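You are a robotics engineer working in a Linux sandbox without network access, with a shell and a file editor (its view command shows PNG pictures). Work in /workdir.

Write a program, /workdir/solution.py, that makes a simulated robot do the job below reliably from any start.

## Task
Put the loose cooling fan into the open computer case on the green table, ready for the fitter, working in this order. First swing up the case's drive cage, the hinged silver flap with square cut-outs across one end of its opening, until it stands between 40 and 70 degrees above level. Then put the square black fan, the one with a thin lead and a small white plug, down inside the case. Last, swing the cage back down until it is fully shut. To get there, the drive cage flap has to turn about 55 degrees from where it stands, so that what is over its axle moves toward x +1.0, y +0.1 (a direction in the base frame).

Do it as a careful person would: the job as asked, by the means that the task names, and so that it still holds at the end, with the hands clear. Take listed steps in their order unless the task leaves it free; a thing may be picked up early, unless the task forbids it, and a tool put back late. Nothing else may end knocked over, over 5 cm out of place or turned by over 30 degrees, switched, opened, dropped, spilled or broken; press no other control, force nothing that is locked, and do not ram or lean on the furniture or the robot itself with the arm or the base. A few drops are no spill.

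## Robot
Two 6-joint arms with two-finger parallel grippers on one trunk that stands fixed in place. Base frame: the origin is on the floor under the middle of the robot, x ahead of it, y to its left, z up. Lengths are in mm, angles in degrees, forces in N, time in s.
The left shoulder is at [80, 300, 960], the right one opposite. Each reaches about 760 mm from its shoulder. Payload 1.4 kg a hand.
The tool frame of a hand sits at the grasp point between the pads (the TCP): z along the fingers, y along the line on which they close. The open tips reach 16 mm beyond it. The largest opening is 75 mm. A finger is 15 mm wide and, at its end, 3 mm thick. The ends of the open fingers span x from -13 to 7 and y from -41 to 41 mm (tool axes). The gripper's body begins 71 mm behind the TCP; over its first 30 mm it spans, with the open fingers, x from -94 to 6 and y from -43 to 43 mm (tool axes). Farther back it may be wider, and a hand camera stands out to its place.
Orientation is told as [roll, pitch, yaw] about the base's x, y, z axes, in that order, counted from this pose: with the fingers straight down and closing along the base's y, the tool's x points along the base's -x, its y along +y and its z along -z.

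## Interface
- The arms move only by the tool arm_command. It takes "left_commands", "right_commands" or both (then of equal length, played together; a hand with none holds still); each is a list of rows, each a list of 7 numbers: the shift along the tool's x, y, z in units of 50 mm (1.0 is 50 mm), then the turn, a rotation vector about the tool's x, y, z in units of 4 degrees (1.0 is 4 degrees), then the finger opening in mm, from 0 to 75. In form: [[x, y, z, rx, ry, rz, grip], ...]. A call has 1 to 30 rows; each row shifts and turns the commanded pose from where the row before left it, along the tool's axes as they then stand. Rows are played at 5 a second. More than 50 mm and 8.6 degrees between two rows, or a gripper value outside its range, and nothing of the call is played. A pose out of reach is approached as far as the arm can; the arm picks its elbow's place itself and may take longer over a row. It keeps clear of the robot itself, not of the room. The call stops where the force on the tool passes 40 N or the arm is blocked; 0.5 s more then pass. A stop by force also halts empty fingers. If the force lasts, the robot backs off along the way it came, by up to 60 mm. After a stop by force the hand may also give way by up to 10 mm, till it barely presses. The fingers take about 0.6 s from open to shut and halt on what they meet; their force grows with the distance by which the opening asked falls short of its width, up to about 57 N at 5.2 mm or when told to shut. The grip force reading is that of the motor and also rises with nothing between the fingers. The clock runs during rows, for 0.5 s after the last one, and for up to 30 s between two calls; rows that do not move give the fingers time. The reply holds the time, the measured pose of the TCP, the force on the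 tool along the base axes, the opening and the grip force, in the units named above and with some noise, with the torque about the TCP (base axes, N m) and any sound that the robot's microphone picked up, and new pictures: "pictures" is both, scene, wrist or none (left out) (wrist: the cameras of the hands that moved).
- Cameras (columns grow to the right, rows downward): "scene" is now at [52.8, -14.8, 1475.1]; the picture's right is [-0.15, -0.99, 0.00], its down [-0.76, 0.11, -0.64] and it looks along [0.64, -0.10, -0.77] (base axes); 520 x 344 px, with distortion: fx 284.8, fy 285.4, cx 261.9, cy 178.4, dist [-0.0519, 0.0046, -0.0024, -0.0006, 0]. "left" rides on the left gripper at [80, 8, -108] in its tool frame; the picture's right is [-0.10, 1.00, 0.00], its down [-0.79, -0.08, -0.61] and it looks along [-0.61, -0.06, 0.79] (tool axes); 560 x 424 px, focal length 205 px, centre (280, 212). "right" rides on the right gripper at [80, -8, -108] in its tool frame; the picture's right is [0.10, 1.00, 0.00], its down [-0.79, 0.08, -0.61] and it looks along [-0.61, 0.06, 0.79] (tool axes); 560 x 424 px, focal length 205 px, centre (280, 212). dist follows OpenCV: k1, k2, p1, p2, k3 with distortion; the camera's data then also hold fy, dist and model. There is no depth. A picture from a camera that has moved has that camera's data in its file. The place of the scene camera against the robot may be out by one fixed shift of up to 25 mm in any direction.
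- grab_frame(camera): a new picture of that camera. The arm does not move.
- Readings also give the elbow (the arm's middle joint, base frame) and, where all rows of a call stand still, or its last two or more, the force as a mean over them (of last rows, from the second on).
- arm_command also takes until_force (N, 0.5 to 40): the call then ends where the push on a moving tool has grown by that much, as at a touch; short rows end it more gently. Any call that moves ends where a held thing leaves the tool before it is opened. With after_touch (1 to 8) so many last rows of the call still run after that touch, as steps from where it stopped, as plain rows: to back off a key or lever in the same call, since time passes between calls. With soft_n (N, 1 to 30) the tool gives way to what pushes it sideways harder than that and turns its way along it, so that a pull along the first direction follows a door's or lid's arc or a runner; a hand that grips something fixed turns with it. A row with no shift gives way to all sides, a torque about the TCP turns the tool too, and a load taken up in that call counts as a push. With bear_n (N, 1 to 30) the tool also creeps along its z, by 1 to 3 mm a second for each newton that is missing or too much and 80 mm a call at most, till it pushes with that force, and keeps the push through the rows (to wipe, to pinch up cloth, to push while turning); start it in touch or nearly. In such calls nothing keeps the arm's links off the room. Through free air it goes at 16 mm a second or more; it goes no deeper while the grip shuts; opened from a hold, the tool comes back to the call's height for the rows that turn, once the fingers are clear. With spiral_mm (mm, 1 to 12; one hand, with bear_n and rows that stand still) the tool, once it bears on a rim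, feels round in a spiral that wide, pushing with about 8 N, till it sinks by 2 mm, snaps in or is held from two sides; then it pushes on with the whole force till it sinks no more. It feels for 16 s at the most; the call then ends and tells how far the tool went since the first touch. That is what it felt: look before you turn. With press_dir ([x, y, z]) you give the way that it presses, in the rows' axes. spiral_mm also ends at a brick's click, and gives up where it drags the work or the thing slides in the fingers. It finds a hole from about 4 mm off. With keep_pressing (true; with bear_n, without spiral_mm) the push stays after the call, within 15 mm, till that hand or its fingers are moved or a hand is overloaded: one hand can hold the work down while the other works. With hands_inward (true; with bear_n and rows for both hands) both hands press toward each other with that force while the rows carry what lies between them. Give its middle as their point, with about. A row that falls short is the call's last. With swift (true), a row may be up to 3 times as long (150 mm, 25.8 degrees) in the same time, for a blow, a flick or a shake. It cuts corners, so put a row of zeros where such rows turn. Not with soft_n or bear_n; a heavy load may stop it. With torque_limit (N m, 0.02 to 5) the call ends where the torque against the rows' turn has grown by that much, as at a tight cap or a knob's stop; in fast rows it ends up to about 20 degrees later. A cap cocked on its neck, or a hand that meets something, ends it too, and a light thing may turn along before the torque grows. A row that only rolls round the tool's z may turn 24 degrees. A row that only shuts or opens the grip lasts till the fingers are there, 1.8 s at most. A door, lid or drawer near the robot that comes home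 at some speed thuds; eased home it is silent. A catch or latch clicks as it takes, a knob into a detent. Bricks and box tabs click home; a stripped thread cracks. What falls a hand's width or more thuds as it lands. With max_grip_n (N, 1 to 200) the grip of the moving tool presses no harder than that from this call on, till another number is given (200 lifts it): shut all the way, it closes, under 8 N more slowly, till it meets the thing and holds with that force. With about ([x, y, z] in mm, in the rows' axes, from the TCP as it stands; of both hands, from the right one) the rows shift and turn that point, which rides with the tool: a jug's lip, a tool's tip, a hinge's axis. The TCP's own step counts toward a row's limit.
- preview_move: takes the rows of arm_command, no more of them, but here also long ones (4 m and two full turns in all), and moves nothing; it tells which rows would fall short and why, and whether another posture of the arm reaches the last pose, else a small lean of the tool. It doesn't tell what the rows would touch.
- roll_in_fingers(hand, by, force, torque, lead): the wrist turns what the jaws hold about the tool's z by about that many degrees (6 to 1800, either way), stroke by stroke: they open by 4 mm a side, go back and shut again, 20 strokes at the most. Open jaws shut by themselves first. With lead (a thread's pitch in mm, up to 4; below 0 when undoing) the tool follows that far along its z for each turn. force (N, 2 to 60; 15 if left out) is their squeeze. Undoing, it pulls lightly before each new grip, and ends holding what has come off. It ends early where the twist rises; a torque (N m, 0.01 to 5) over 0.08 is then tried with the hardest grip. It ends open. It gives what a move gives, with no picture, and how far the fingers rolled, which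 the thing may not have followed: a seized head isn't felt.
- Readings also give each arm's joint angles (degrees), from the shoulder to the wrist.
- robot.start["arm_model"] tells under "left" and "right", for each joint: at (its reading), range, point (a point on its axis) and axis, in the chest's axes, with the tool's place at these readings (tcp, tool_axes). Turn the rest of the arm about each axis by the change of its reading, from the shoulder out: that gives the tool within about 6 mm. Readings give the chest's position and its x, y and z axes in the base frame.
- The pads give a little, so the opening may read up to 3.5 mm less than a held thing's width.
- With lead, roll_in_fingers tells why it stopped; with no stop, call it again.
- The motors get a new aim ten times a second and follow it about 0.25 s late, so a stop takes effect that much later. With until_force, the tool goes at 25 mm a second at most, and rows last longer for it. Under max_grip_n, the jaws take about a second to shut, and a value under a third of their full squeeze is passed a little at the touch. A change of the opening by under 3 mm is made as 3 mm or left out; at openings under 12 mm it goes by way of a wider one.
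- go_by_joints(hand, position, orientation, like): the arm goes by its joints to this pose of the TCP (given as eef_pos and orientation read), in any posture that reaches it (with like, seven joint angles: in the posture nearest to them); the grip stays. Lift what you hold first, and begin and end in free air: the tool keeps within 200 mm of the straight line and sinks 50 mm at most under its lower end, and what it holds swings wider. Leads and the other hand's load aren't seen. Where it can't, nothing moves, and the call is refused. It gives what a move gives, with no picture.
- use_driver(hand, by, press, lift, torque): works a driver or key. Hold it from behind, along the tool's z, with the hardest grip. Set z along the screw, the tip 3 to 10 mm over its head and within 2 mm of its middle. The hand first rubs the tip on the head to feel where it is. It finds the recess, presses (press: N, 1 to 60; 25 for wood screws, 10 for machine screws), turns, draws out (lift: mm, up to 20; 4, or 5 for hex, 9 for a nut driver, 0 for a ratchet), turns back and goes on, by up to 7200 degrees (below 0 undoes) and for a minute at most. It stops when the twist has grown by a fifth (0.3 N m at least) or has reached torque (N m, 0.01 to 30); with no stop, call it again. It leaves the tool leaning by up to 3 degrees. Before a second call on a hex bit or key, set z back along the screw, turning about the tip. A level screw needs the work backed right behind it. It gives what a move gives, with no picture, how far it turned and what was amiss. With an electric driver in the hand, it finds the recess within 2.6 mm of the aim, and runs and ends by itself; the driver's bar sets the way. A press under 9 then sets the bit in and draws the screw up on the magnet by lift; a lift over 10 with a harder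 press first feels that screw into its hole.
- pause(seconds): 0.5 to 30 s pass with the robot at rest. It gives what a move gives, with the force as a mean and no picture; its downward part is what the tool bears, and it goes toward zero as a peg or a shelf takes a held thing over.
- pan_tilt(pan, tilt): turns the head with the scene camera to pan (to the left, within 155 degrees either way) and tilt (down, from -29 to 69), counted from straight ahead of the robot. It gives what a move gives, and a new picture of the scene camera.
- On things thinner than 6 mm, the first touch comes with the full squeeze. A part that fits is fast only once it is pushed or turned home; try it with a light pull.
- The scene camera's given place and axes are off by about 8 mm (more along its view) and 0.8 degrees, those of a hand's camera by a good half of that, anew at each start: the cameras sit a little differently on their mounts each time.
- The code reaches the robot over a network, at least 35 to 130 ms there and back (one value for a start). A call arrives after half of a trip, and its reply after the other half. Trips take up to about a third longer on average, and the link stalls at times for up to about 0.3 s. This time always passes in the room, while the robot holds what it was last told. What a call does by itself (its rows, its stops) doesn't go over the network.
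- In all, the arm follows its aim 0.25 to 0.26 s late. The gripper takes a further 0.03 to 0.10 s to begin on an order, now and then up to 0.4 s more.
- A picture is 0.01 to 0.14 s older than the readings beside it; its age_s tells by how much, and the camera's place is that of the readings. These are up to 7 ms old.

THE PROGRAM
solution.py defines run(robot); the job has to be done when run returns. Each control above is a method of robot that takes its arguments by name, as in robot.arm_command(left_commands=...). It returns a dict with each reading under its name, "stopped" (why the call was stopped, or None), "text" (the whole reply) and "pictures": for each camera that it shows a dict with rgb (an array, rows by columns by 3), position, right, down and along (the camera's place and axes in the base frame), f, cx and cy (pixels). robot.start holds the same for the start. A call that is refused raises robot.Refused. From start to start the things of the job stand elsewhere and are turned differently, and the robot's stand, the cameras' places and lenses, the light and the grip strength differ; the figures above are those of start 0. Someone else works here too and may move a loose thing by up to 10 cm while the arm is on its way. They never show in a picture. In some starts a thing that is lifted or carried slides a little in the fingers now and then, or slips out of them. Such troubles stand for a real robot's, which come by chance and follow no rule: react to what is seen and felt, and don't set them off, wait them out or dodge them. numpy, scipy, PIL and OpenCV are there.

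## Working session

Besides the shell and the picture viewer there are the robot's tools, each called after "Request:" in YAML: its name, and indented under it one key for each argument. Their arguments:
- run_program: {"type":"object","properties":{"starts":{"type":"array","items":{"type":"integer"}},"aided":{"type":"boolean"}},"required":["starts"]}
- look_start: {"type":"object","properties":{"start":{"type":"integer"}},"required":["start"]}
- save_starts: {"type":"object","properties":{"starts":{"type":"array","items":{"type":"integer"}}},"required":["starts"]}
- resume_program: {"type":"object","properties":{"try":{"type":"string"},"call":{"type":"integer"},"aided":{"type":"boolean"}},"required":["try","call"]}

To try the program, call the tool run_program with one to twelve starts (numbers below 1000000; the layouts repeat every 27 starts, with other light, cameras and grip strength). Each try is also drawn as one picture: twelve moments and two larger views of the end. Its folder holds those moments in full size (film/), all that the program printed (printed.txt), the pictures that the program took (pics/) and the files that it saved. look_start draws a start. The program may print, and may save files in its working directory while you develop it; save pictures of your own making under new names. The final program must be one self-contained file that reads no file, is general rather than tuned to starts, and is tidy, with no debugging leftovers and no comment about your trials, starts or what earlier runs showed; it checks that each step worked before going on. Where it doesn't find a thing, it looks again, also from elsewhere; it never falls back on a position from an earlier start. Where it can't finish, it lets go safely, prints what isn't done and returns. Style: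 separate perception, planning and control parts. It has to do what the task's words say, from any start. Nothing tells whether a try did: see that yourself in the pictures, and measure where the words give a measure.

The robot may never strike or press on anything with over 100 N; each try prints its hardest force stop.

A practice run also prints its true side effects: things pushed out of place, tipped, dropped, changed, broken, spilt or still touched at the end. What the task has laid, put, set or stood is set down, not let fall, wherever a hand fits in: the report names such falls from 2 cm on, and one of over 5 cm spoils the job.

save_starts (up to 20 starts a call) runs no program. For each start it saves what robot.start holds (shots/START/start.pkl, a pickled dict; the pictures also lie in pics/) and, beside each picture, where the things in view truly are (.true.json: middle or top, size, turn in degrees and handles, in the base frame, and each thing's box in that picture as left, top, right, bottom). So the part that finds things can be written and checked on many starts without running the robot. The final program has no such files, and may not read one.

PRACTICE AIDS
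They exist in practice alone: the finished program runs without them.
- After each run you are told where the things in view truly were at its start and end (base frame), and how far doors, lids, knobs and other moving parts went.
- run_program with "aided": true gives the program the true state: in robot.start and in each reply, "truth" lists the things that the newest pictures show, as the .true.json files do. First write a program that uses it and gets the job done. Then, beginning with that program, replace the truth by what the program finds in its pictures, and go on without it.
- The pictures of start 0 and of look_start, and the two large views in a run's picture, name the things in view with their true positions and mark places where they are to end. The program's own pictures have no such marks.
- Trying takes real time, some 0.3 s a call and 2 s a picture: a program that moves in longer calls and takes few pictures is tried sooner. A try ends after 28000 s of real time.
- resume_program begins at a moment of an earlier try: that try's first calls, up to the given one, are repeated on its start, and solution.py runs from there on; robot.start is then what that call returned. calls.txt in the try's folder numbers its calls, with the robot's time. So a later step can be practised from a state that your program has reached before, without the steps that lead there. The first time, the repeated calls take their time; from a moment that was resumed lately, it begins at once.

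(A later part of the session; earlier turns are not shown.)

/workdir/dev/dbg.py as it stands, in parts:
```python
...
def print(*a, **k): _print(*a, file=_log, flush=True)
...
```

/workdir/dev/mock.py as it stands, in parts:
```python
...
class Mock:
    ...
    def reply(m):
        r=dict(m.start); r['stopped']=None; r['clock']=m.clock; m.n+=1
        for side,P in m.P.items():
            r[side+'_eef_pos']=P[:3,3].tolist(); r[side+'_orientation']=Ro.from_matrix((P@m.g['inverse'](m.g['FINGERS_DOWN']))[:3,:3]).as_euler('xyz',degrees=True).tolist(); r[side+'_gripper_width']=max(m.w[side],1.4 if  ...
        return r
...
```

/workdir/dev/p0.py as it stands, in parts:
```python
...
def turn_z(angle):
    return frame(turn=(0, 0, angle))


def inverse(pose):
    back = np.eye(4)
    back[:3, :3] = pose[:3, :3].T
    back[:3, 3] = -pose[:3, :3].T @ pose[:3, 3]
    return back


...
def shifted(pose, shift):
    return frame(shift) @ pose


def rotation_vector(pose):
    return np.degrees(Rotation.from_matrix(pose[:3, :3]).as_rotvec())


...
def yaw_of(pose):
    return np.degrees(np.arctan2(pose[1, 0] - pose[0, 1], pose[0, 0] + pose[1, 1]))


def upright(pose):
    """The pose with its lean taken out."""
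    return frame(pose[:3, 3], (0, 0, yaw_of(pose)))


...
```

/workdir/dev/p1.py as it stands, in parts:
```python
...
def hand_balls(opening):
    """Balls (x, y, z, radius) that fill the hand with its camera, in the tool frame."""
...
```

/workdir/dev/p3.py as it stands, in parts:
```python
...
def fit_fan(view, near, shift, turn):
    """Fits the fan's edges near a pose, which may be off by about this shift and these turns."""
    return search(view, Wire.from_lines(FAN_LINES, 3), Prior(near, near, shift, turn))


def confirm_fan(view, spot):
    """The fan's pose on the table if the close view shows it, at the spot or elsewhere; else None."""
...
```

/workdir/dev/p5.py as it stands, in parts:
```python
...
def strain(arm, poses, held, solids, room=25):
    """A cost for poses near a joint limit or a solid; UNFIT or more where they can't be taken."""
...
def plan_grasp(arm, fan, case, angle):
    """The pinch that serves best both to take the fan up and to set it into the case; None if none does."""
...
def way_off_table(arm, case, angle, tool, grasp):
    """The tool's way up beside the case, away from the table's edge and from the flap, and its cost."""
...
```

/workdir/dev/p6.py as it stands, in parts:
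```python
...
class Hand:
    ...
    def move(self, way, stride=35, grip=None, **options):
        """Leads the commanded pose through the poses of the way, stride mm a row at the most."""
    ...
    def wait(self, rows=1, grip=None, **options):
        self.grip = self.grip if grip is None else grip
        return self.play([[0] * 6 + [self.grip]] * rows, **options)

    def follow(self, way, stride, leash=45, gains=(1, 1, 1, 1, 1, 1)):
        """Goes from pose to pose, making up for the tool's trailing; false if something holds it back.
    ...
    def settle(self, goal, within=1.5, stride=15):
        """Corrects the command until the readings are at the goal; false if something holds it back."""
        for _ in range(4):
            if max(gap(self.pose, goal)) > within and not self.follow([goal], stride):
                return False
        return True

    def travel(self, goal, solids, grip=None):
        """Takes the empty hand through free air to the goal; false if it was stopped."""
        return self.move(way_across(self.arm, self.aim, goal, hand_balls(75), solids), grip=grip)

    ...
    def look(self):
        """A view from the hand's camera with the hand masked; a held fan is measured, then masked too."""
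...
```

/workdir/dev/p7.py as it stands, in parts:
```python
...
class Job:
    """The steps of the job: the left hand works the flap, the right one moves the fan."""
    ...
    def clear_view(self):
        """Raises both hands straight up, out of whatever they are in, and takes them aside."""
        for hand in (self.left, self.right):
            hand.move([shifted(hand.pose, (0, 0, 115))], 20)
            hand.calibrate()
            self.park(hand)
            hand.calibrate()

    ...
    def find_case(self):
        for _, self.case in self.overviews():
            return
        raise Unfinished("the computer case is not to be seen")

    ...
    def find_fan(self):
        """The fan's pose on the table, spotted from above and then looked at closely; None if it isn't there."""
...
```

Request:
run_program:
  starts: [55,56,59]
  aided: true

```text
start 55: the program ran to its end; ended at 202 s after 129 calls; force stops 0; side effects: none; picture: runs/022_start55/film.png
truly, at the start (base frame, mm): drive cage flap middle [747.0, 86.0, 932.0], turned to -0.0 degrees (shut 0.0, open 95.0); case fan middle [535.0, -217.0, 792.0], turned -17.0 degrees; computer case middle [656.0, 99.0, 860.0], turned -86.0 degrees; fan lead middle [528.0, -287.0, 781.0]; fan rotor middle [535.0, -217.0, 794.0], turned to -0.0 degrees (shut 0.0, open 360.0); power supply fan rotor middle [481.0, 209.0, 883.0], turned to 0.0 degrees (shut 0.0, open 360.0); fan plug middle [570.0, -303.0, 783.0], turned 180.0 degrees; kitchen scale tare button middle [544.0, 365.0, 799.0], slid to -0.0 (shut 0.0, open 2.0); card slot cover middle [491.0, -23.0, 841.0], turned -86.0 degrees; kitchen scale middle [630.0, 420.0, 789.0], turned -90.0 degrees; processor fan rotor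 middle [587.0, 73.0, 844.0], turned to -0.0 degrees (shut 0.0, open 360.0); dust brush middle [777.0, -410.0, 786.0], turned -180.0 degrees; pass stamp middle [780.0, -230.0, 815.0], turned -100.0 degrees; low-profile memory module middle [659.0, 79.0, 805.0], turned -86.0 degrees; top grey drawer cabinet drawer middle [628.0, -430.0, 537.0], slid to 0.0 (shut 0.0, open 315.0)
truly, at the end (base frame, mm): drive cage flap middle [747.0, 86.0, 932.0], turned to -0.0 degrees (shut 0.0, open 95.0); case fan middle [518.0, -226.0, 794.0], turned -14.0 degrees; computer case middle [656.0, 99.0, 860.0], turned -86.0 degrees; fan lead middle [509.0, -301.0, 782.0]; dust brush middle [777.0, -410.0, 786.0], turned -180.0 degrees; graphics card middle [792.0, -542.0, 787.0], turned -180.0 degrees; fan rotor middle [518.0, -226.0, 795.0], turned to -194.7 degrees (shut 0.0, open 360.0); top grey drawer cabinet drawer middle [628.0, -430.0, 537.0], slid to 0.0 (shut 0.0, open 315.0); power supply fan rotor middle [481.0, 209.0, 883.0], turned to 0.0 degrees (shut 0.0, open 360.0); kitchen scale tare button middle [544.0, 365.0, 799.0], slid to -0.0 (shut 0.0, open 2.0); pass stamp middle [780.0, -230.0, 815.0], turned -100.0 degrees; second grey drawer cabinet drawer middle [628.0, -430.0, 441.0], slid to 0.0 (shut 0.0, open 315.0); kitchen scale middle [630.0, 420.0, 789.0], turned -90.0 degrees
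truly, parts that move: drive cage flap turns from 0 (shut) to 95 (open) degrees: -0 at the start, -0 to -0 on the way, -0 at the end; fan rotor turns from 0 (shut) to 360 (open) degrees: -0 at the start, -208.8 to 52.6 on the way, -194.7 at the end; power supply fan rotor turns from 0 (shut) to 360 (open) degrees: 0 at the start, 0 to 0 on the way, 0 at the end; kitchen scale tare button slides from 0 (shut) to 2 (open) mm: -0 at the start, -0 to -0 on the way, -0 at the end; processor fan rotor turns from 0 (shut) to 360 (open) degrees: -0 at the start, -0 to -0 on the way, -0 at the end; top grey drawer cabinet drawer slides from 0 (shut) to 315 (open) mm: 0 at the start, 0 to 0 on the way, 0 at the end; top blue drawer cabinet drawer slides from 0 (shut) to 315 (open) mm: 0 at the start, 0 to 0 on the way, 0 at the end; second grey drawer cabinet drawer slides from 0 (shut) to 315 (open) mm: 0 at the start, 0 to 0 on the way, 0 at the end

start 56: the program ran to its end; ended at 247 s after 158 calls; force stops 2, the hardest at 46 N; side effects: case fan was let fall 5 cm into its place; picture: runs/022_start56/film.png
truly, at the start (base frame, mm): drive cage flap middle [613.0, 296.0, 932.0], turned to -0.0 degrees (shut 0.0, open 95.0); case fan middle [564.0, -46.0, 792.0], turned -151.0 degrees; computer case middle [522.0, 309.0, 860.0], turned -85.0 degrees; processor fan rotor middle [453.0, 283.0, 844.0], turned to -0.0 degrees (shut 0.0, open 360.0); card slot cover middle [358.0, 186.0, 841.0], turned -85.0 degrees; power supply fan rotor middle [346.0, 417.0, 883.0], turned to 0.0 degrees (shut 0.0, open 360.0); low-profile memory module middle [525.0, 289.0, 805.0], turned -85.0 degrees; fan plug middle [470.0, -104.0, 783.0], turned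 -180.0 degrees; dust brush middle [677.0, -210.0, 786.0], turned -180.0 degrees; graphics card middle [692.0, -342.0, 787.0], turned -180.0 degrees; fan rotor middle [564.0, -46.0, 794.0], turned to -0.0 degrees (shut 0.0, open 360.0); fan lead middle [502.0, -14.0, 781.0]; top grey drawer cabinet drawer middle [528.0, -230.0, 537.0], slid to 0.0 (shut 0.0, open 315.0); pass stamp middle [680.0, -30.0, 815.0], turned -100.0 degrees; top blue drawer cabinet drawer middle [528.0, 110.0, 537.0], slid to 0.0 (shut 0.0, open 315.0)
truly, at the end (base frame, mm): drive cage flap middle [613.0, 296.0, 932.0], turned to -0.0 degrees (shut 0.0, open 95.0); case fan middle [553.0, -31.0, 792.0], turned -152.0 degrees; computer case middle [522.0, 309.0, 860.0], turned -85.0 degrees; fan plug middle [470.0, -104.0, 783.0], turned 177.0 degrees; fan lead middle [497.0, -9.0, 781.0]; fan rotor middle [553.0, -31.0, 794.0], turned to -133.4 degrees (shut 0.0, open 360.0); power supply fan rotor middle [346.0, 417.0, 883.0], turned to 0.0 degrees (shut 0.0, open 360.0); pass stamp middle [680.0, -30.0, 815.0], turned -100.0 degrees; dust brush middle [677.0, -210.0, 786.0], turned -180.0 degrees; card slot cover middle [358.0, 186.0, 841.0], turned -85.0 degrees; kitchen scale tare button middle [444.0, 565.0, 799.0], slid to -0.0 (shut 0.0, open 2.0); processor fan rotor middle [453.0, 283.0, 844.0], turned to -0.0 degrees (shut 0.0, open 360.0); graphics card middle [692.0, -342.0, 787.0], turned -180.0 degrees; low-profile memory module middle [525.0, 289.0, 805.0], turned -85.0 degrees; kitchen scale middle [530.0, 620.0, 789.0], turned -90.0 degrees; top grey drawer cabinet drawer middle [528.0, -230.0, 537.0], slid to 0.0 (shut 0.0, open 315.0)
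truly, parts that move: drive cage flap turns from 0 (shut) to 95 (open) degrees: -0 at the start, -0 to -0 on the way, -0 at the end; processor fan rotor turns from 0 (shut) to 360 (open) degrees: -0 at the start, -0 to -0 on the way, -0 at the end; power supply fan rotor turns from 0 (shut) to 360 (open) degrees: 0 at the start, 0 to 0 on the way, 0 at the end; fan rotor turns from 0 (shut) to 360 (open) degrees: -0 at the start, -133.4 to 11 on the way, -133.4 at the end; top grey drawer cabinet drawer slides from 0 (shut) to 315 (open) mm: 0 at the start, 0 to 0 on the way, 0 at the end; top blue drawer cabinet drawer slides from 0 (shut) to 315 (open) mm: 0 at the start, 0 to 0 on the way, 0 at the end; kitchen scale tare button slides from 0 (shut) to 2 (open) mm: -0 at the start, -0 to -0 on the way, -0 at the end

start 59: the program ran to its end; ended at 154 s after 100 calls; force stops 0; side effects: none; picture: runs/022_start59/film.png
truly, at the start (base frame, mm): drive cage flap middle [775.0, 61.0, 932.0], turned to -0.0 degrees (shut 0.0, open 95.0); case fan middle [664.0, -275.0, 792.0], turned -43.0 degrees; computer case middle [685.0, 82.0, 860.0], turned -90.0 degrees; power supply fan rotor middle [519.0, 204.0, 883.0], turned to 0.0 degrees (shut 0.0, open 360.0); kitchen scale tare button middle [544.0, 365.0, 799.0], slid to -0.0 (shut 0.0, open 2.0); fan plug middle [570.0, -303.0, 782.0], turned -180.0 degrees; fan lead middle [577.0, -252.0, 790.0]; kitchen scale middle [630.0, 420.0, 789.0], turned -90.0 degrees; fan rotor middle [664.0, -275.0, 794.0], turned to -0.0 degrees (shut 0.0, open 360.0); card slot cover middle [512.0, -28.0, 841.0], turned -90.0 degrees; processor fan rotor middle [614.0, 61.0, 844.0], turned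 to -0.0 degrees (shut 0.0, open 360.0); low-profile memory module middle [687.0, 62.0, 805.0], turned -90.0 degrees; pass stamp middle [780.0, -230.0, 815.0], turned -100.0 degrees; dust brush middle [777.0, -410.0, 786.0], turned -180.0 degrees; top grey drawer cabinet drawer middle [628.0, -430.0, 537.0], slid to 0.0 (shut 0.0, open 315.0)
truly, at the end (base frame, mm): drive cage flap middle [775.0, 61.0, 932.0], turned to -0.0 degrees (shut 0.0, open 95.0); case fan middle [663.0, -276.0, 792.0], turned -43.0 degrees; computer case middle [685.0, 82.0, 860.0], turned -90.0 degrees; top grey drawer cabinet drawer middle [628.0, -430.0, 537.0], slid to 0.0 (shut 0.0, open 315.0); fan lead middle [577.0, -252.0, 790.0]; fan rotor middle [663.0, -276.0, 794.0], turned to 11.4 degrees (shut 0.0, open 360.0); second grey drawer cabinet drawer middle [628.0, -430.0, 441.0], slid to 0.0 (shut 0.0, open 315.0); dust brush middle [777.0, -410.0, 786.0], turned -180.0 degrees; kitchen scale tare button middle [544.0, 365.0, 799.0], slid to -0.0 (shut 0.0, open 2.0); graphics card middle [792.0, -542.0, 787.0], turned -180.0 degrees; power supply fan rotor middle [519.0, 204.0, 883.0], turned to 0.0 degrees (shut 0.0, open 360.0); kitchen scale middle [630.0, 420.0, 789.0], turned -90.0 degrees; third grey drawer cabinet drawer middle [628.0, -430.0, 345.0], slid to 0.0 (shut 0.0, open 315.0)
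truly, parts that move: drive cage flap turns from 0 (shut) to 95 (open) degrees: -0 at the start, -0 to -0 on the way, -0 at the end; power supply fan rotor turns from 0 (shut) to 360 (open) degrees: 0 at the start, 0 to 0 on the way, 0 at the end; kitchen scale tare button slides from 0 (shut) to 2 (open) mm: -0 at the start, -0 to -0 on the way, -0 at the end; fan rotor turns from 0 (shut) to 360 (open) degrees: -0 at the start, -0 to 11.4 on the way, 11.4 at the end; processor fan rotor turns from 0 (shut) to 360 (open) degrees: -0 at the start, -0 to -0 on the way, -0 at the end; top grey drawer cabinet drawer slides from 0 (shut) to 315 (open) mm: 0 at the start, 0 to 0 on the way, 0 at the end; top blue drawer cabinet drawer slides from 0 (shut) to 315 (open) mm: 0 at the start, 0 to 0 on the way, 0 at the end; unit done button slides from 0 (shut) to 4 (open) mm: -0 at the start, -0 to -0 on the way, -0 at the end
```

```bash
cd /workdir/runs; for d in 022*; do echo $d; grep "^==\|td\|^shut\|held\|LOST\|TEXT" $d/log.txt | cut -c1-110; cat $d/printed.txt | tail -4; done
```

```text
022_start55
== lean -25
    td [ 1.8  0.8 -0.4] [ -6.7  -1.2 -12.1] [6.0, 0.7, 3.4]
shut 54.6 w 1.4 gf 56.1 [12.2 39.  26.9] z 793.0 yaw -17.0 tilt 0
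  held fit 0.69 [ 0.9 -1.2 -1.9][-2.4  0.6 -0.4]
held 62.4 w 1.4 gf 55.8 [14.9 38.4 29.8] z 864.0 yaw -18.0 tilt 3
STOPPED right stopped in row 4 (right hand): the held thing left the tool; the commanded pose is now the measu
LOST at 8 70.9
  TEXT 74.8 right hand out of reach, approached as far as the arm can: row 7 (row 7: joint 4 at its end (1 is 
  TEXT 74.8 right hand out of reach, approached as far as the arm can: row 7 (row 7: joint 4 at its end (1 is 
== lean -25
    td [3.8 0.3 0.4] [-11.1   0.1  -7.4] [-1.7, -0.7, 4.7]
shut 103.3 w 1.4 gf 56.0 [19.2 36.6 27.2] z 793.0 yaw -10.0 tilt 0
  held fit 0.72 [-1.8 -0.9 -1.5][-1.7  0.9 -0.5]
held 110.9 w 1.4 gf 55.8 [19.7 36.3 29.9] z 860.0 yaw -10.0 tilt 2
  held fit 0.71 [ 0.2 -1.1 -1.5][-2.6 -0.1 -0.4]
held 135.8 w 1.4 gf 56.2 [19.3 33.7 31.4] z 861.0 yaw -11.0 tilt 4
  TEXT 159.8 right hand out of reach, approached as far as the arm can: row 15 (row 15: the arm can't take tha
  TEXT 159.8 right hand out of reach, approached as far as the arm can: row 15 (row 15: the arm can't take tha
  TEXT 160.6 right hand out of reach, approached as far as the arm can: row 1 (row 1: the arm can't take that 
  TEXT 160.6 right hand out of reach, approached as far as the arm can: row 1 (row 1: the arm can't take that 
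  TEXT 163.5 right hand out of reach, approached as far as the arm can: row 1 (row 1: the arm can't take that 
  TEXT 163.5 right hand out of reach, approached as far as the arm can: row 1 (row 1: the arm can't take that 
== lean -10
  TEXT 167.7 right hand out of reach, approached as far as the arm can: row 2 (row 2: the arm can't take that 
  TEXT 167.7 right hand out of reach, approached as far as the arm can: row 2 (row 2: the arm can't take that 
  TEXT 168.7 right hand out of reach, approached as far as the arm can: row 2 (row 2: the arm can't take that 
  TEXT 168.7 right hand out of reach, approached as far as the arm can: row 2 (row 2: the arm can't take that 
  TEXT 169.7 right hand out of reach, approached as far as the arm can: row 2 (row 2: the arm can't take that 
  TEXT 169.7 right hand out of reach, approached as far as the arm can: row 2 (row 2: the arm can't take that 
  TEXT 170.5 right hand out of reach, approached as far as the arm can: row 1 (row 1: the arm can't take that 
  TEXT 170.5 right hand out of reach, approached as far as the arm can: row 1 (row 1: the arm can't take that 
  TEXT 171.4 right hand out of reach, approached as far as the arm can: row 2 (row 2: the arm can't take that 
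  TEXT 171.4 right hand out of reach, approached as far as the arm can: row 2 (row 2: the arm can't take that 
  TEXT 172.2 right hand out of reach, approached as far as the arm can: row 1 (row 1: the arm can't take that 
  TEXT 172.2 right hand out of reach, approached as far as the arm can: row 1 (row 1: the arm can't take that 
  TEXT 173.4 right hand out of reach, approached as far as the arm can: row 3 (row 3: the arm can't take that 
  TEXT 173.4 right hand out of reach, approached as far as the arm can: row 3 (row 3: the arm can't take that 
  TEXT 174.2 right hand out of reach, approached as far as the arm can: row 1 (row 1: the arm can't take that 
  TEXT 174.2 right hand out of reach, approached as far as the arm can: row 1 (row 1: the arm can't take that 
  TEXT 176.2 right hand out of reach, approached as far as the arm can: row 7 (row 7: the arm can't take that 
  TEXT 176.2 right hand out of reach, approached as far as the arm can: row 7 (row 7: the arm can't take that 
  TEXT 177.1 right hand out of reach, approached as far as the arm can: row 2 (row 2: the arm can't take that 
  TEXT 177.1 right hand out of reach, approached as far as the arm can: row 2 (row 2: the arm can't take that 
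  TEXT 191.9 right hand out of reach, approached as far as the arm can: row 3 (row 3: the arm can't take that 
  TEXT 191.9 right hand out of reach, approached as far as the arm can: row 3 (row 3: the arm can't take that 
  TEXT 192.6 right hand out of reach, approached as far as the arm can: row 1 (row 1: the arm can't take that 
  TEXT 192.6 right hand out of reach, approached as far as the arm can: row 1 (row 1: the arm can't take that 
    td [-213.5   37.6  -39.9] [213.5 -37.6  -5.3] [-1.7, -0.4, 4.2]
shut 195.2 w 0.0 gf 42.1 [289.3 -98.4 -43.5] z 794.0 yaw -14.0 tilt 2
  TEXT 197.5 right hand out of reach, approached as far as the arm can: row 1 (row 1: joint 4 at its end (1 is
  TEXT 197.5 right hand out of reach, approached as far as the arm can: row 1 (row 1: joint 4 at its end (1 is
LOST at 0 197.5
  TEXT 200.8 right hand out of reach, approached as far as the arm can: row 5 (row 5: joint 4 at its end (1 is
  TEXT 200.8 right hand out of reach, approached as far as the arm can: row 5 (row 5: joint 4 at its end (1 is
022_start56
== lean -25
    td [1.5 0.7 5.9] [-1.8 -1.6 -7.3] [-0.5, 0.9, 0.6]
shut 51.4 w 0.0 gf 44.7 [10.4 43.  31.8] z 792.0 yaw -151.0 tilt 0
LOST at 0 53.6
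  TEXT 57.5 right hand out of reach, approached as far as the arm can: row 6 (row 6: the arm can't take that p
  TEXT 57.5 right hand out of reach, approached as far as the arm can: row 6 (row 6: the arm can't take that p
== lean -25
    td [ 4.6  1.8 -1.2] [-9.5 -5.5  1.3] [-0.4, 0.6, 3.5]
shut 89.5 w 1.3 gf 57.7 [12.1 44.2 24.9] z 792.0 yaw -151.0 tilt 0
  TEXT 94.3 right hand out of reach, approached as far as the arm can: row 3 (row 3: the arm can't take that p
  TEXT 94.3 right hand out of reach, approached as far as the arm can: row 3 (row 3: the arm can't take that p
STOPPED right stopped in row 1 (right hand): the held thing left the tool; the commanded pose is now the measu
  held fit 0.16 [-4.6 -5.9 -4.8][ 3.2 -0.1 -1.9]
held 97.5 w 0.0 gf 44.4 [35.7 58.2 80.7] z 792.0 yaw -152.0 tilt 0
LOST at 3 99.2
  TEXT 102.3 right hand out of reach, approached as far as the arm can: row 4 (row 4: the arm can't take that 
  TEXT 102.3 right hand out of reach, approached as far as the arm can: row 4 (row 4: the arm can't take that 
  TEXT 115.6 right hand out of reach, approached as far as the arm can: row 6 (row 6: joint 4 at its end (1 is
  TEXT 115.6 right hand out of reach, approached as far as the arm can: row 6 (row 6: joint 4 at its end (1 is
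  TEXT 116.4 right hand out of reach, approached as far as the arm can: row 1 (row 1: joint 4 at its end (1 is
  TEXT 116.4 right hand out of reach, approached as far as the arm can: row 1 (row 1: joint 4 at its end (1 is
  TEXT 117.2 right hand out of reach, approached as far as the arm can: row 1 (row 1: joint 4 at its end (1 is
  TEXT 117.2 right hand out of reach, approached as far as the arm can: row 1 (row 1: joint 4 at its end (1 is
  TEXT 120.0 right hand out of reach, approached as far as the arm can: row 1 (row 1: joint 4 at its end (1 is
  TEXT 120.0 right hand out of reach, approached as far as the arm can: row 1 (row 1: joint 4 at its end (1 is
  TEXT 120.8 right hand out of reach, approached as far as the arm can: row 1 (row 1: joint 4 at its end (1 is
  TEXT 120.8 right hand out of reach, approached as far as the arm can: row 1 (row 1: joint 4 at its end (1 is
  TEXT 121.5 right hand out of reach, approached as far as the arm can: row 1 (row 1: joint 4 at its end (1 is
  TEXT 121.5 right hand out of reach, approached as far as the arm can: row 1 (row 1: joint 4 at its end (1 is
  TEXT 122.3 right hand out of reach, approached as far as the arm can: row 1 (row 1: joint 4 at its end (1 is
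  TEXT 122.3 right hand out of reach, approached as far as the arm can: row 1 (row 1: joint 4 at its end (1 is
== lean -10
  TEXT 126.4 right hand out of reach, approached as far as the arm can: row 1 (row 1: joint 4 at its end (1 is
  TEXT 126.4 right hand out of reach, approached as far as the arm can: row 1 (row 1: joint 4 at its end (1 is
  TEXT 128.2 right hand out of reach, approached as far as the arm can: row 1 (row 1: joint 4 at its end (1 is
  TEXT 128.2 right hand out of reach, approached as far as the arm can: row 1 (row 1: joint 4 at its end (1 is
  TEXT 128.9 right hand out of reach, approached as far as the arm can: row 1 (row 1: joint 4 at its end (1 is
  TEXT 128.9 right hand out of reach, approached as far as the arm can: row 1 (row 1: joint 4 at its end (1 is
  TEXT 129.9 right hand out of reach, approached as far as the arm can: row 1 (row 1: joint 4 at its end (1 is
  TEXT 129.9 right hand out of reach, approached as far as the arm can: row 1 (row 1: joint 4 at its end (1 is
  TEXT 132.0 right hand out of reach, approached as far as the arm can: row 1 (row 1: joint 4 at its end (1 is
  TEXT 132.0 right hand out of reach, approached as far as the arm can: row 1 (row 1: joint 4 at its end (1 is
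  TEXT 132.8 right hand out of reach, approached as far as the arm can: row 1 (row 1: joint 4 at its end (1 is
  TEXT 132.8 right hand out of reach, approached as far as the arm can: row 1 (row 1: joint 4 at its end (1 is
  TEXT 133.9 right hand out of reach, approached as far as the arm can: row 1 (row 1: joint 4 at its end (1 is
  TEXT 133.9 right hand out of reach, approached as far as the arm can: row 1 (row 1: joint 4 at its end (1 is
  TEXT 134.7 right hand out of reach, approached as far as the arm can: row 1 (row 1: joint 4 at its end (1 is
  TEXT 134.7 right hand out of reach, approached as far as the arm can: row 1 (row 1: joint 4 at its end (1 is
  TEXT 135.5 right hand out of reach, approached as far as the arm can: row 1 (row 1: joint 4 at its end (1 is
  TEXT 135.5 right hand out of reach, approached as far as the arm can: row 1 (row 1: joint 4 at its end (1 is
  TEXT 136.3 right hand out of reach, approached as far as the arm can: row 1 (row 1: joint 4 at its end (1 is
  TEXT 136.3 right hand out of reach, approached as far as the arm can: row 1 (row 1: joint 4 at its end (1 is
  TEXT 137.1 right hand out of reach, approached as far as the arm can: row 1 (row 1: joint 4 at its end (1 is
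  TEXT 137.1 right hand out of reach, approached as far as the arm can: row 1 (row 1: joint 4 at its end (1 is
  TEXT 137.9 right hand out of reach, approached as far as the arm can: row 1 (row 1: joint 4 at its end (1 is
  TEXT 137.9 right hand out of reach, approached as far as the arm can: row 1 (row 1: joint 4 at its end (1 is
  TEXT 138.7 right hand out of reach, approached as far as the arm can: row 1 (row 1: joint 4 at its end (1 is
  TEXT 138.7 right hand out of reach, approached as far as the arm can: row 1 (row 1: joint 4 at its end (1 is
  TEXT 139.6 right hand out of reach, approached as far as the arm can: row 1 (row 1: joint 4 at its end (1 is
  TEXT 139.6 right hand out of reach, approached as far as the arm can: row 1 (row 1: joint 4 at its end (1 is
  TEXT 140.3 right hand out of reach, approached as far as the arm can: row 1 (row 1: joint 4 at its end (1 is
  TEXT 140.3 right hand out of reach, approached as far as the arm can: row 1 (row 1: joint 4 at its end (1 is
  TEXT 141.1 right hand out of reach, approached as far as the arm can: row 1 (row 1: joint 4 at its end (1 is
  TEXT 141.1 right hand out of reach, approached as far as the arm can: row 1 (row 1: joint 4 at its end (1 is
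  TEXT 142.2 right hand out of reach, approached as far as the arm can: row 2 (row 2: joint 4 at its end (1 is
  TEXT 142.2 right hand out of reach, approached as far as the arm can: row 2 (row 2: joint 4 at its end (1 is
  TEXT 142.9 right hand out of reach, approached as far as the arm can: row 1 (row 1: joint 4 at its end (1 is
  TEXT 142.9 right hand out of reach, approached as far as the arm can: row 1 (row 1: joint 4 at its end (1 is
    td [-5.9 -2.4  9.4] [ 99.8  48.5 -98. ] [-0.2, -0.8, -0.6]
shut 145.5 w 0.0 gf 44.1 [ 8.8 42.1 43.6] z 792.0 yaw -152.0 tilt 0
  TEXT 148.1 right hand out of reach, approached as far as the arm can: row 3 (row 3: joint 4 at its end (1 is
  TEXT 148.1 right hand out of reach, approached as far as the arm can: row 3 (row 3: joint 4 at its end (1 is
LOST at 0 148.1
  TEXT 158.6 right hand out of reach, approached as far as the arm can: row 8 (row 8: joint 3 at its end (1 is
  TEXT 158.6 right hand out of reach, approached as far as the arm can: row 8 (row 8: joint 3 at its end (1 is
== lean -40
    td [-210.4  -54.    -3. ] [0. 0. 0.] [0.1, -0.4, 0.5]
shut 188.5 w 0.0 gf 45.0 [-207.1   21.5  -21.3] z 792.0 yaw -152.0 tilt 0
LOST at 0 194.7
  TEXT 211.8 right hand out of reach, approached as far as the arm can: row 4 (row 4: joint 4 at its end (1 is
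  TEXT 211.8 right hand out of reach, approached as far as the arm can: row 4 (row 4: joint 4 at its end (1 is
  TEXT 212.6 right hand out of reach, approached as far as the arm can: row 1 (row 1: joint 4 at its end (1 is
  TEXT 212.6 right hand out of reach, approached as far as the arm can: row 1 (row 1: joint 4 at its end (1 is
  TEXT 213.3 right hand out of reach, approached as far as the arm can: row 1 (row 1: joint 4 at its end (1 is
  TEXT 213.3 right hand out of reach, approached as far as the arm can: row 1 (row 1: joint 4 at its end (1 is
  TEXT 216.2 right hand out of reach, approached as far as the arm can: row 1 (row 1: joint 4 at its end (1 is
  TEXT 216.2 right hand out of reach, approached as far as the arm can: row 1 (row 1: joint 4 at its end (1 is
== lean -10
  TEXT 221.9 right hand out of reach, approached as far as the arm can: row 1 (row 1: joint 4 at its end (1 is
  TEXT 221.9 right hand out of reach, approached as far as the arm can: row 1 (row 1: joint 4 at its end (1 is
  TEXT 225.0 right hand out of reach, approached as far as the arm can: row 1 (row 1: joint 4 at its end (1 is
  TEXT 225.0 right hand out of reach, approached as far as the arm can: row 1 (row 1: joint 4 at its end (1 is
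  TEXT 225.9 right hand out of reach, approached as far as the arm can: row 1 (row 1: joint 4 at its end (1 is
  TEXT 225.9 right hand out of reach, approached as far as the arm can: row 1 (row 1: joint 4 at its end (1 is
  TEXT 226.7 right hand out of reach, approached as far as the arm can: row 1 (row 1: joint 4 at its end (1 is
  TEXT 226.7 right hand out of reach, approached as far as the arm can: row 1 (row 1: joint 4 at its end (1 is
  TEXT 227.5 right hand out of reach, approached as far as the arm can: row 1 (row 1: joint 4 at its end (1 is
  TEXT 227.5 right hand out of reach, approached as far as the arm can: row 1 (row 1: joint 4 at its end (1 is
  TEXT 228.2 right hand out of reach, approached as far as the arm can: row 1 (row 1: joint 4 at its end (1 is
  TEXT 228.2 right hand out of reach, approached as far as the arm can: row 1 (row 1: joint 4 at its end (1 is
  TEXT 229.0 right hand out of reach, approached as far as the arm can: row 1 (row 1: joint 4 at its end (1 is
  TEXT 229.0 right hand out of reach, approached as far as the arm can: row 1 (row 1: joint 4 at its end (1 is
  TEXT 229.8 right hand out of reach, approached as far as the arm can: row 1 (row 1: joint 4 at its end (1 is
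< truncated lines 160-167 >
...4 at its end (1 is
  TEXT 233.0 right hand out of reach, approached as far as the arm can: row 1 (row 1: joint 4 at its end (1 is
  TEXT 233.8 right hand out of reach, approached as far as the arm can: row 1 (row 1: joint 4 at its end (1 is
  TEXT 233.8 right hand out of reach, approached as far as the arm can: row 1 (row 1: joint 4 at its end (1 is
  TEXT 234.8 right hand out of reach, approached as far as the arm can: row 2 (row 2: joint 4 at its end (1 is
  TEXT 234.8 right hand out of reach, approached as far as the arm can: row 2 (row 2: joint 4 at its end (1 is
  TEXT 235.6 right hand out of reach, approached as far as the arm can: row 1 (row 1: joint 4 at its end (1 is
  TEXT 235.6 right hand out of reach, approached as far as the arm can: row 1 (row 1: joint 4 at its end (1 is
  TEXT 236.3 right hand out of reach, approached as far as the arm can: row 1 (row 1: joint 4 at its end (1 is
  TEXT 236.3 right hand out of reach, approached as far as the arm can: row 1 (row 1: joint 4 at its end (1 is
  TEXT 237.1 right hand out of reach, approached as far as the arm can: row 1 (row 1: joint 4 at its end (1 is
  TEXT 237.1 right hand out of reach, approached as far as the arm can: row 1 (row 1: joint 4 at its end (1 is
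    td [-11.2  -5.   43.6] [  87.7   55.2 -157.9] [0.0, -0.2, 0.3]
shut 239.7 w 0.0 gf 44.8 [13.3 50.6 71.3] z 792.0 yaw -152.0 tilt 0
  TEXT 242.3 right hand out of reach, approached as far as the arm can: row 3 (row 3: joint 4 at its end (1 is
  TEXT 242.3 right hand out of reach, approached as far as the arm can: row 3 (row 3: joint 4 at its end (1 is
LOST at 0 242.3
022_start59
  TEXT 35.5 right hand out of reach, approached as far as the arm can: row 16 (row 16: the arm can't take that
  TEXT 35.5 right hand out of reach, approached as far as the arm can: row 16 (row 16: the arm can't take that
  TEXT 36.5 right hand out of reach, approached as far as the arm can: row 1 (row 1: the arm can't take that p
  TEXT 36.5 right hand out of reach, approached as far as the arm can: row 1 (row 1: the arm can't take that p
  TEXT 39.6 right hand out of reach, approached as far as the arm can: row 1 (row 1: the arm can't take that p
  TEXT 39.6 right hand out of reach, approached as far as the arm can: row 1 (row 1: the arm can't take that p
== lean -25
  TEXT 46.5 right hand out of reach, approached as far as the arm can: row 2 (row 2: the arm can't take that p
  TEXT 46.5 right hand out of reach, approached as far as the arm can: row 2 (row 2: the arm can't take that p
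  TEXT 47.3 right hand out of reach, approached as far as the arm can: row 1 (row 1: the arm can't take that p
  TEXT 47.3 right hand out of reach, approached as far as the arm can: row 1 (row 1: the arm can't take that p
  TEXT 48.1 right hand out of reach, approached as far as the arm can: row 1 (row 1: the arm can't take that p
  TEXT 48.1 right hand out of reach, approached as far as the arm can: row 1 (row 1: the arm can't take that p
  TEXT 49.0 right hand out of reach, approached as far as the arm can: row 1 (row 1: the arm can't take that p
  TEXT 49.0 right hand out of reach, approached as far as the arm can: row 1 (row 1: the arm can't take that p
  TEXT 49.8 right hand out of reach, approached as far as the arm can: row 1 (row 1: the arm can't take that p
  TEXT 49.8 right hand out of reach, approached as far as the arm can: row 1 (row 1: the arm can't take that p
  TEXT 50.6 right hand out of reach, approached as far as the arm can: row 1 (row 1: the arm can't take that p
  TEXT 50.6 right hand out of reach, approached as far as the arm can: row 1 (row 1: the arm can't take that p
  TEXT 51.3 right hand out of reach, approached as far as the arm can: row 1 (row 1: the arm can't take that p
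  TEXT 51.3 right hand out of reach, approached as far as the arm can: row 1 (row 1: the arm can't take that p
  TEXT 52.1 right hand out of reach, approached as far as the arm can: row 1 (row 1: the arm can't take that p
  TEXT 52.1 right hand out of reach, approached as far as the arm can: row 1 (row 1: the arm can't take that p
  TEXT 52.9 right hand out of reach, approached as far as the arm can: row 1 (row 1: the arm can't take that p
  TEXT 52.9 right hand out of reach, approached as far as the arm can: row 1 (row 1: the arm can't take that p
  TEXT 53.7 right hand out of reach, approached as far as the arm can: row 1 (row 1: the arm can't take that p
  TEXT 53.7 right hand out of reach, approached as far as the arm can: row 1 (row 1: the arm can't take that p
  TEXT 54.5 right hand out of reach, approached as far as the arm can: row 1 (row 1: the arm can't take that p
  TEXT 54.5 right hand out of reach, approached as far as the arm can: row 1 (row 1: the arm can't take that p
  TEXT 55.3 right hand out of reach, approached as far as the arm can: row 1 (row 1: the arm can't take that p
  TEXT 55.3 right hand out of reach, approached as far as the arm can: row 1 (row 1: the arm can't take that p
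  TEXT 56.0 right hand out of reach, approached as far as the arm can: row 1 (row 1: the arm can't take that p
  TEXT 56.0 right hand out of reach, approached as far as the arm can: row 1 (row 1: the arm can't take that p
  TEXT 56.8 right hand out of reach, approached as far as the arm can: row 1 (row 1: the arm can't take that p
  TEXT 56.8 right hand out of reach, approached as far as the arm can: row 1 (row 1: the arm can't take that p
  TEXT 57.6 right hand out of reach, approached as far as the arm can: row 1 (row 1: the arm can't take that p
  TEXT 57.6 right hand out of reach, approached as far as the arm can: row 1 (row 1: the arm can't take that p
  TEXT 58.4 right hand out of reach, approached as far as the arm can: row 1 (row 1: the arm can't take that p
  TEXT 58.4 right hand out of reach, approached as far as the arm can: row 1 (row 1: the arm can't take that p
  TEXT 59.2 right hand out of reach, approached as far as the arm can: row 1 (row 1: the arm can't take that p
  TEXT 59.2 right hand out of reach, approached as far as the arm can: row 1 (row 1: the arm can't take that p
  TEXT 59.9 right hand out of reach, approached as far as the arm can: row 1 (row 1: the arm can't take that p
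  TEXT 59.9 right hand out of reach, approached as far as the arm can: row 1 (row 1: the arm can't take that p
  TEXT 60.7 right hand out of reach, approached as far as the arm can: row 1 (row 1: the arm can't take that p
  TEXT 60.7 right hand out of reach, approached as far as the arm can: row 1 (row 1: the arm can't take that p
    td [-33.6   0.2  94.4] [ 577.9   20.3 -272.7] [0.5, -0.6, 0.7]
shut 63.3 w 0.0 gf 40.3 [ 31.3  57.2 120.6] z 792.0 yaw -43.0 tilt 0
  TEXT 65.7 right hand out of reach, approached as far as the arm can: row 2 (row 2: the arm can't take that p
  TEXT 65.7 right hand out of reach, approached as far as the arm can: row 2 (row 2: the arm can't take that p
LOST at 0 65.7
  TEXT 77.5 right hand out of reach, approached as far as the arm can: row 13 (row 13: the arm would meet the 
  TEXT 77.5 right hand out of reach, approached as far as the arm can: row 13 (row 13: the arm would meet the 
  TEXT 84.0 right hand out of reach, approached as far as the arm can: row 29 (row 29: the arm can't take that
  TEXT 84.0 right hand out of reach, approached as far as the arm can: row 29 (row 29: the arm can't take that
  TEXT 84.8 right hand out of reach, approached as far as the arm can: row 1 (row 1: the arm can't take that p
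  TEXT 84.8 right hand out of reach, approached as far as the arm can: row 1 (row 1: the arm can't take that p
  TEXT 87.6 right hand out of reach, approached as far as the arm can: row 1 (row 1: the arm can't take that p
  TEXT 87.6 right hand out of reach, approached as far as the arm can: row 1 (row 1: the arm can't take that p
== lean -25
  TEXT 91.9 right hand out of reach, approached as far as the arm can: row 2 (row 2: the arm can't take that p
  TEXT 91.9 right hand out of reach, approached as far as the arm can: row 2 (row 2: the arm can't take that p
  TEXT 92.9 right hand out of reach, approached as far as the arm can: row 2 (row 2: the arm can't take that p
  TEXT 92.9 right hand out of reach, approached as far as the arm can: row 2 (row 2: the arm can't take that p
  TEXT 93.7 right hand out of reach, approached as far as the arm can: row 1 (row 1: the arm can't take that p
  TEXT 93.7 right hand out of reach, approached as far as the arm can: row 1 (row 1: the arm can't take that p
  TEXT 94.7 right hand out of reach, approached as far as the arm can: row 2 (row 2: the arm can't take that p
  TEXT 94.7 right hand out of reach, approached as far as the arm can: row 2 (row 2: the arm can't take that p
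  TEXT 95.6 right hand out of reach, approached as far as the arm can: row 2 (row 2: the arm can't take that p
  TEXT 95.6 right hand out of reach, approached as far as the arm can: row 2 (row 2: the arm can't take that p
  TEXT 96.4 right hand out of reach, approached as far as the arm can: row 1 (row 1: the arm can't take that p
  TEXT 96.4 right hand out of reach, approached as far as the arm can: row 1 (row 1: the arm can't take that p
  TEXT 97.2 right hand out of reach, approached as far as the arm can: row 1 (row 1: the arm can't take that p
  TEXT 97.2 right hand out of reach, approached as far as the arm can: row 1 (row 1: the arm can't take that p
  TEXT 98.0 right hand out of reach, approached as far as the arm can: row 1 (row 1: the arm can't take that p
  TEXT 98.0 right hand out of reach, approached as far as the arm can: row 1 (row 1: the arm can't take that p
  TEXT 99.0 right hand out of reach, approached as far as the arm can: row 2 (row 2: the arm can't take that p
  TEXT 99.0 right hand out of reach, approached as far as the arm can: row 2 (row 2: the arm can't take that p
  TEXT 100.0 right hand out of reach, approached as far as the arm can: row 2 (row 2: the arm can't take that 
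  TEXT 100.0 right hand out of reach, approached as far as the arm can: row 2 (row 2: the arm can't take that 
  TEXT 100.9 right hand out of reach, approached as far as the arm can: row 2 (row 2: the arm can't take that 
  TEXT 100.9 right hand out of reach, approached as far as the arm can: row 2 (row 2: the arm can't take that 
  TEXT 101.7 right hand out of reach, approached as far as the arm can: row 1 (row 1: the arm can't take that 
  TEXT 101.7 right hand out of reach, approached as far as the arm can: row 1 (row 1: the arm can't take that 
  TEXT 102.5 right hand out of reach, approached as far as the arm can: row 1 (row 1: the arm can't take that 
  TEXT 102.5 right hand out of reach, approached as far as the arm can: row 1 (row 1: the arm can't take that 
  TEXT 103.2 right hand out of reach, approached as far as the arm can: row 1 (row 1: the arm can't take that 
  TEXT 103.2 right hand out of reach, approached as far as the arm can: row 1 (row 1: the arm can't take that 
  TEXT 104.2 right hand out of reach, approached as far as the arm can: row 1 (row 1: the arm can't take that 
  TEXT 104.2 right hand out of reach, approached as far as the arm can: row 1 (row 1: the arm can't take that 
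  TEXT 105.2 right hand out of reach, approached as far as the arm can: row 2 (row 2: the arm can't take that 
  TEXT 105.2 right hand out of reach, approached as far as the arm can: row 2 (row 2: the arm can't take that 
  TEXT 106.2 right hand out of reach, approached as far as the arm can: row 2 (row 2: the arm can't take that 
  TEXT 106.2 right hand out of reach, approached as far as the arm can: row 2 (row 2: the arm can't take that 
  TEXT 107.0 right hand out of reach, approached as far as the arm can: row 1 (row 1: the arm can't take that 
  TEXT 107.0 right hand out of reach, approached as far as the arm can: row 1 (row 1: the arm can't take that 
  TEXT 107.9 right hand out of reach, approached as far as the arm can: row 2 (row 2: the arm can't take that 
  TEXT 107.9 right hand out of reach, approached as far as the arm can: row 2 (row 2: the arm can't take that 
    td [-4.3 -0.5  3. ] [278.4  68.7 -70.9] [-2.9, 0.4, 4.6]
shut 111.5 w 1.2 gf 52.6 [11.4 35.  29.1] z 792.0 yaw -43.0 tilt 0
  TEXT 112.3 right hand out of reach, approached as far as the arm can: row 1 (row 1: the arm can't take that 
  TEXT 112.3 right hand out of reach, approached as far as the arm can: row 1 (row 1: the arm can't take that 
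  TEXT 113.1 right hand out of reach, approached as far as the arm can: row 1 (row 1: the arm can't take that 
  TEXT 113.1 right hand out of reach, approached as far as the arm can: row 1 (row 1: the arm can't take that 
LOST at 0 113.1
  TEXT 115.8 right hand out of reach, approached as far as the arm can: row 2 (row 2: the arm can't take that 
  TEXT 115.8 right hand out of reach, approached as far as the arm can: row 2 (row 2: the arm can't take that 
  TEXT 124.1 right hand out of reach, approached as far as the arm can: row 18 (row 18: the arm can't take tha
  TEXT 124.1 right hand out of reach, approached as far as the arm can: row 18 (row 18: the arm can't take tha
  TEXT 131.7 right hand out of reach, approached as far as the arm can: row 7 (row 7: joint 6 at its end (1 is
  TEXT 131.7 right hand out of reach, approached as far as the arm can: row 7 (row 7: joint 6 at its end (1 is
  TEXT 132.5 right hand out of reach, approached as far as the arm can: row 1 (row 1: joint 6 at its end (1 is
  TEXT 132.5 right hand out of reach, approached as far as the arm can: row 1 (row 1: joint 6 at its end (1 is
  TEXT 134.3 right hand out of reach, approached as far as the arm can: row 2 (row 2: joint 6 at its end (1 is
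  TEXT 134.3 right hand out of reach, approached as far as the arm can: row 2 (row 2: joint 6 at its end (1 is
== lean -10
  TEXT 138.0 right hand out of reach, approached as far as the arm can: row 1 (row 1: joint 6 at its end (1 is
  TEXT 138.0 right hand out of reach, approached as far as the arm can: row 1 (row 1: joint 6 at its end (1 is
  TEXT 139.4 right hand out of reach, approached as far as the arm can: row 4 (row 4: joint 6 at its end (1 is
  TEXT 139.4 right hand out of reach, approached as far as the arm can: row 4 (row 4: joint 6 at its end (1 is
  TEXT 142.0 right hand out of reach, approached as far as the arm can: row 5 (row 5: joint 6 at its end (1 is
  TEXT 142.0 right hand out of reach, approached as far as the arm can: row 5 (row 5: joint 6 at its end (1 is
  TEXT 143.9 right hand out of reach, approached as far as the arm can: row 7 (row 7: joint 6 at its end (1 is
  TEXT 143.9 right hand out of reach, approached as far as the arm can: row 7 (row 7: joint 6 at its end (1 is
    td [-297.6 -246.1  -80.9] [  78.   420.8 1389.3] [-0.1, -1.0, -1.7]
shut 146.5 w 0.0 gf 37.0 [ 302.8   31.8 -239.6] z 792.0 yaw -43.0 tilt 0
  TEXT 149.3 right hand out of reach, approached as far as the arm can: row 4 (row 4: joint 6 at its end (1 is
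  TEXT 149.3 right hand out of reach, approached as far as the arm can: row 4 (row 4: joint 6 at its end (1 is
LOST at 0 149.3
```

```bash
cd /workdir/dev; cat > x3.py <<'E'


def touch_down(h, goal):
    idle = 0
    for _ in range(20):
        z = (h.pose - goal)[2, 3]
        if not h.follow([shifted(goal, (0, 0, z - 4))], 5, 35): break
        idle = idle + 1 if z - (h.pose - goal)[2, 3] < 1 else 0
        if idle >= 2 and (h.pose - h.aim)[2, 3] > 13: break
    return f"td {(h.pose - goal)[:3, 3].round(1)} {(h.aim - h.pose)[:3, 3].round(1)}"

def run(robot):
    job = Job(robot); job.clear_view(); job.find_case(); h = job.right
    fan = job.find_fan()
    grasp = plan_grasp(h.arm, upright(fan), job.case, 55)
    for cycle in range(4):
        up, cost = way_off_table(h.arm, job.case, 55, upright(fan) @ grasp, grasp)
        if strain(h.arm, np.array([fan @ grasp]), hand_balls(40), job.solids)[0] > 100: print('X far'); return
        h.travel(shifted(fan @ grasp, (0, 0, 50)), job.solids, grip=40)
        for height, shift in ((40, 8), (20, 4)):
            h.settle(shifted(fan @ grasp, (0, 0, height)))
            fit = fit_fan(h.look(), fan, shift, 2.5); fan = fit.pose
        h.wait(3, grip=20)
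        along = np.cross(grasp[:3, 1], (0, 0, 1)); along *= np.sign(along @ grasp[:3, 0])
        s = touch_down(h, fan @ shifted(grasp, 4 * along))
        h.wait(5, grip=0); h.grasp = grasp; t0 = h.reply['clock']
        print('X', cycle, s, 'w', h.opening, 'gf', h.reply['right_grip_force'])
        h.move([h.pose], 8)
        way = [shifted(fan @ grasp, (0, 0, 25)), shifted(fan @ grasp, (0, 0, 45))] + [up[3], up[4]] * 12
        series = []
        for k, pose in enumerate(way):
            if not h.follow([pose], 5) or h.opening < 0.5:
                series.append(f"LOST at {k} t={h.reply['clock'] - t0:.0f}"); break
            if k % 6 == 1:
                h.look(); d = grasp @ inverse(h.grasp); d = inverse(grasp) @ inverse(d) @ grasp if 0 else d
                series.append(f"t{h.reply['clock'] - t0:.0f} z{d[2, 3]:.1f} r{rotation_vector(d)[:2].round(1)}")
        else:
            h.follow([shifted(fan @ grasp, (0, 0, z)) for z in (45, 20, 10, 5, -3)], 8)
        print('X    ', ' | '.join(series))
        h.wait(5, grip=20); h.grasp = None; h.move([h.pose]); h.follow([shifted(fan @ grasp, (0, 0, 25)), shifted(fan @ grasp, (0, 0, 50))], 10)
        fan = confirm_fan(h.look(), upright(fan))
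        if fan is None: print('X gone'); return
        if abs(yaw_of(fan @ inverse(up[0] @ inverse(grasp)))) > 30: fan = min([fan @ turn_z(a) for a in (0, 90, 180, 270)], key=lambda f: abs(yaw_of(f @ inverse(up[0] @ inverse(grasp)))))
E
./mk.sh p0.py p1.py p2.py p3.py p4.py p5.py p6.py dbg.py p7.py x3.py
```

```text
(no output)
```

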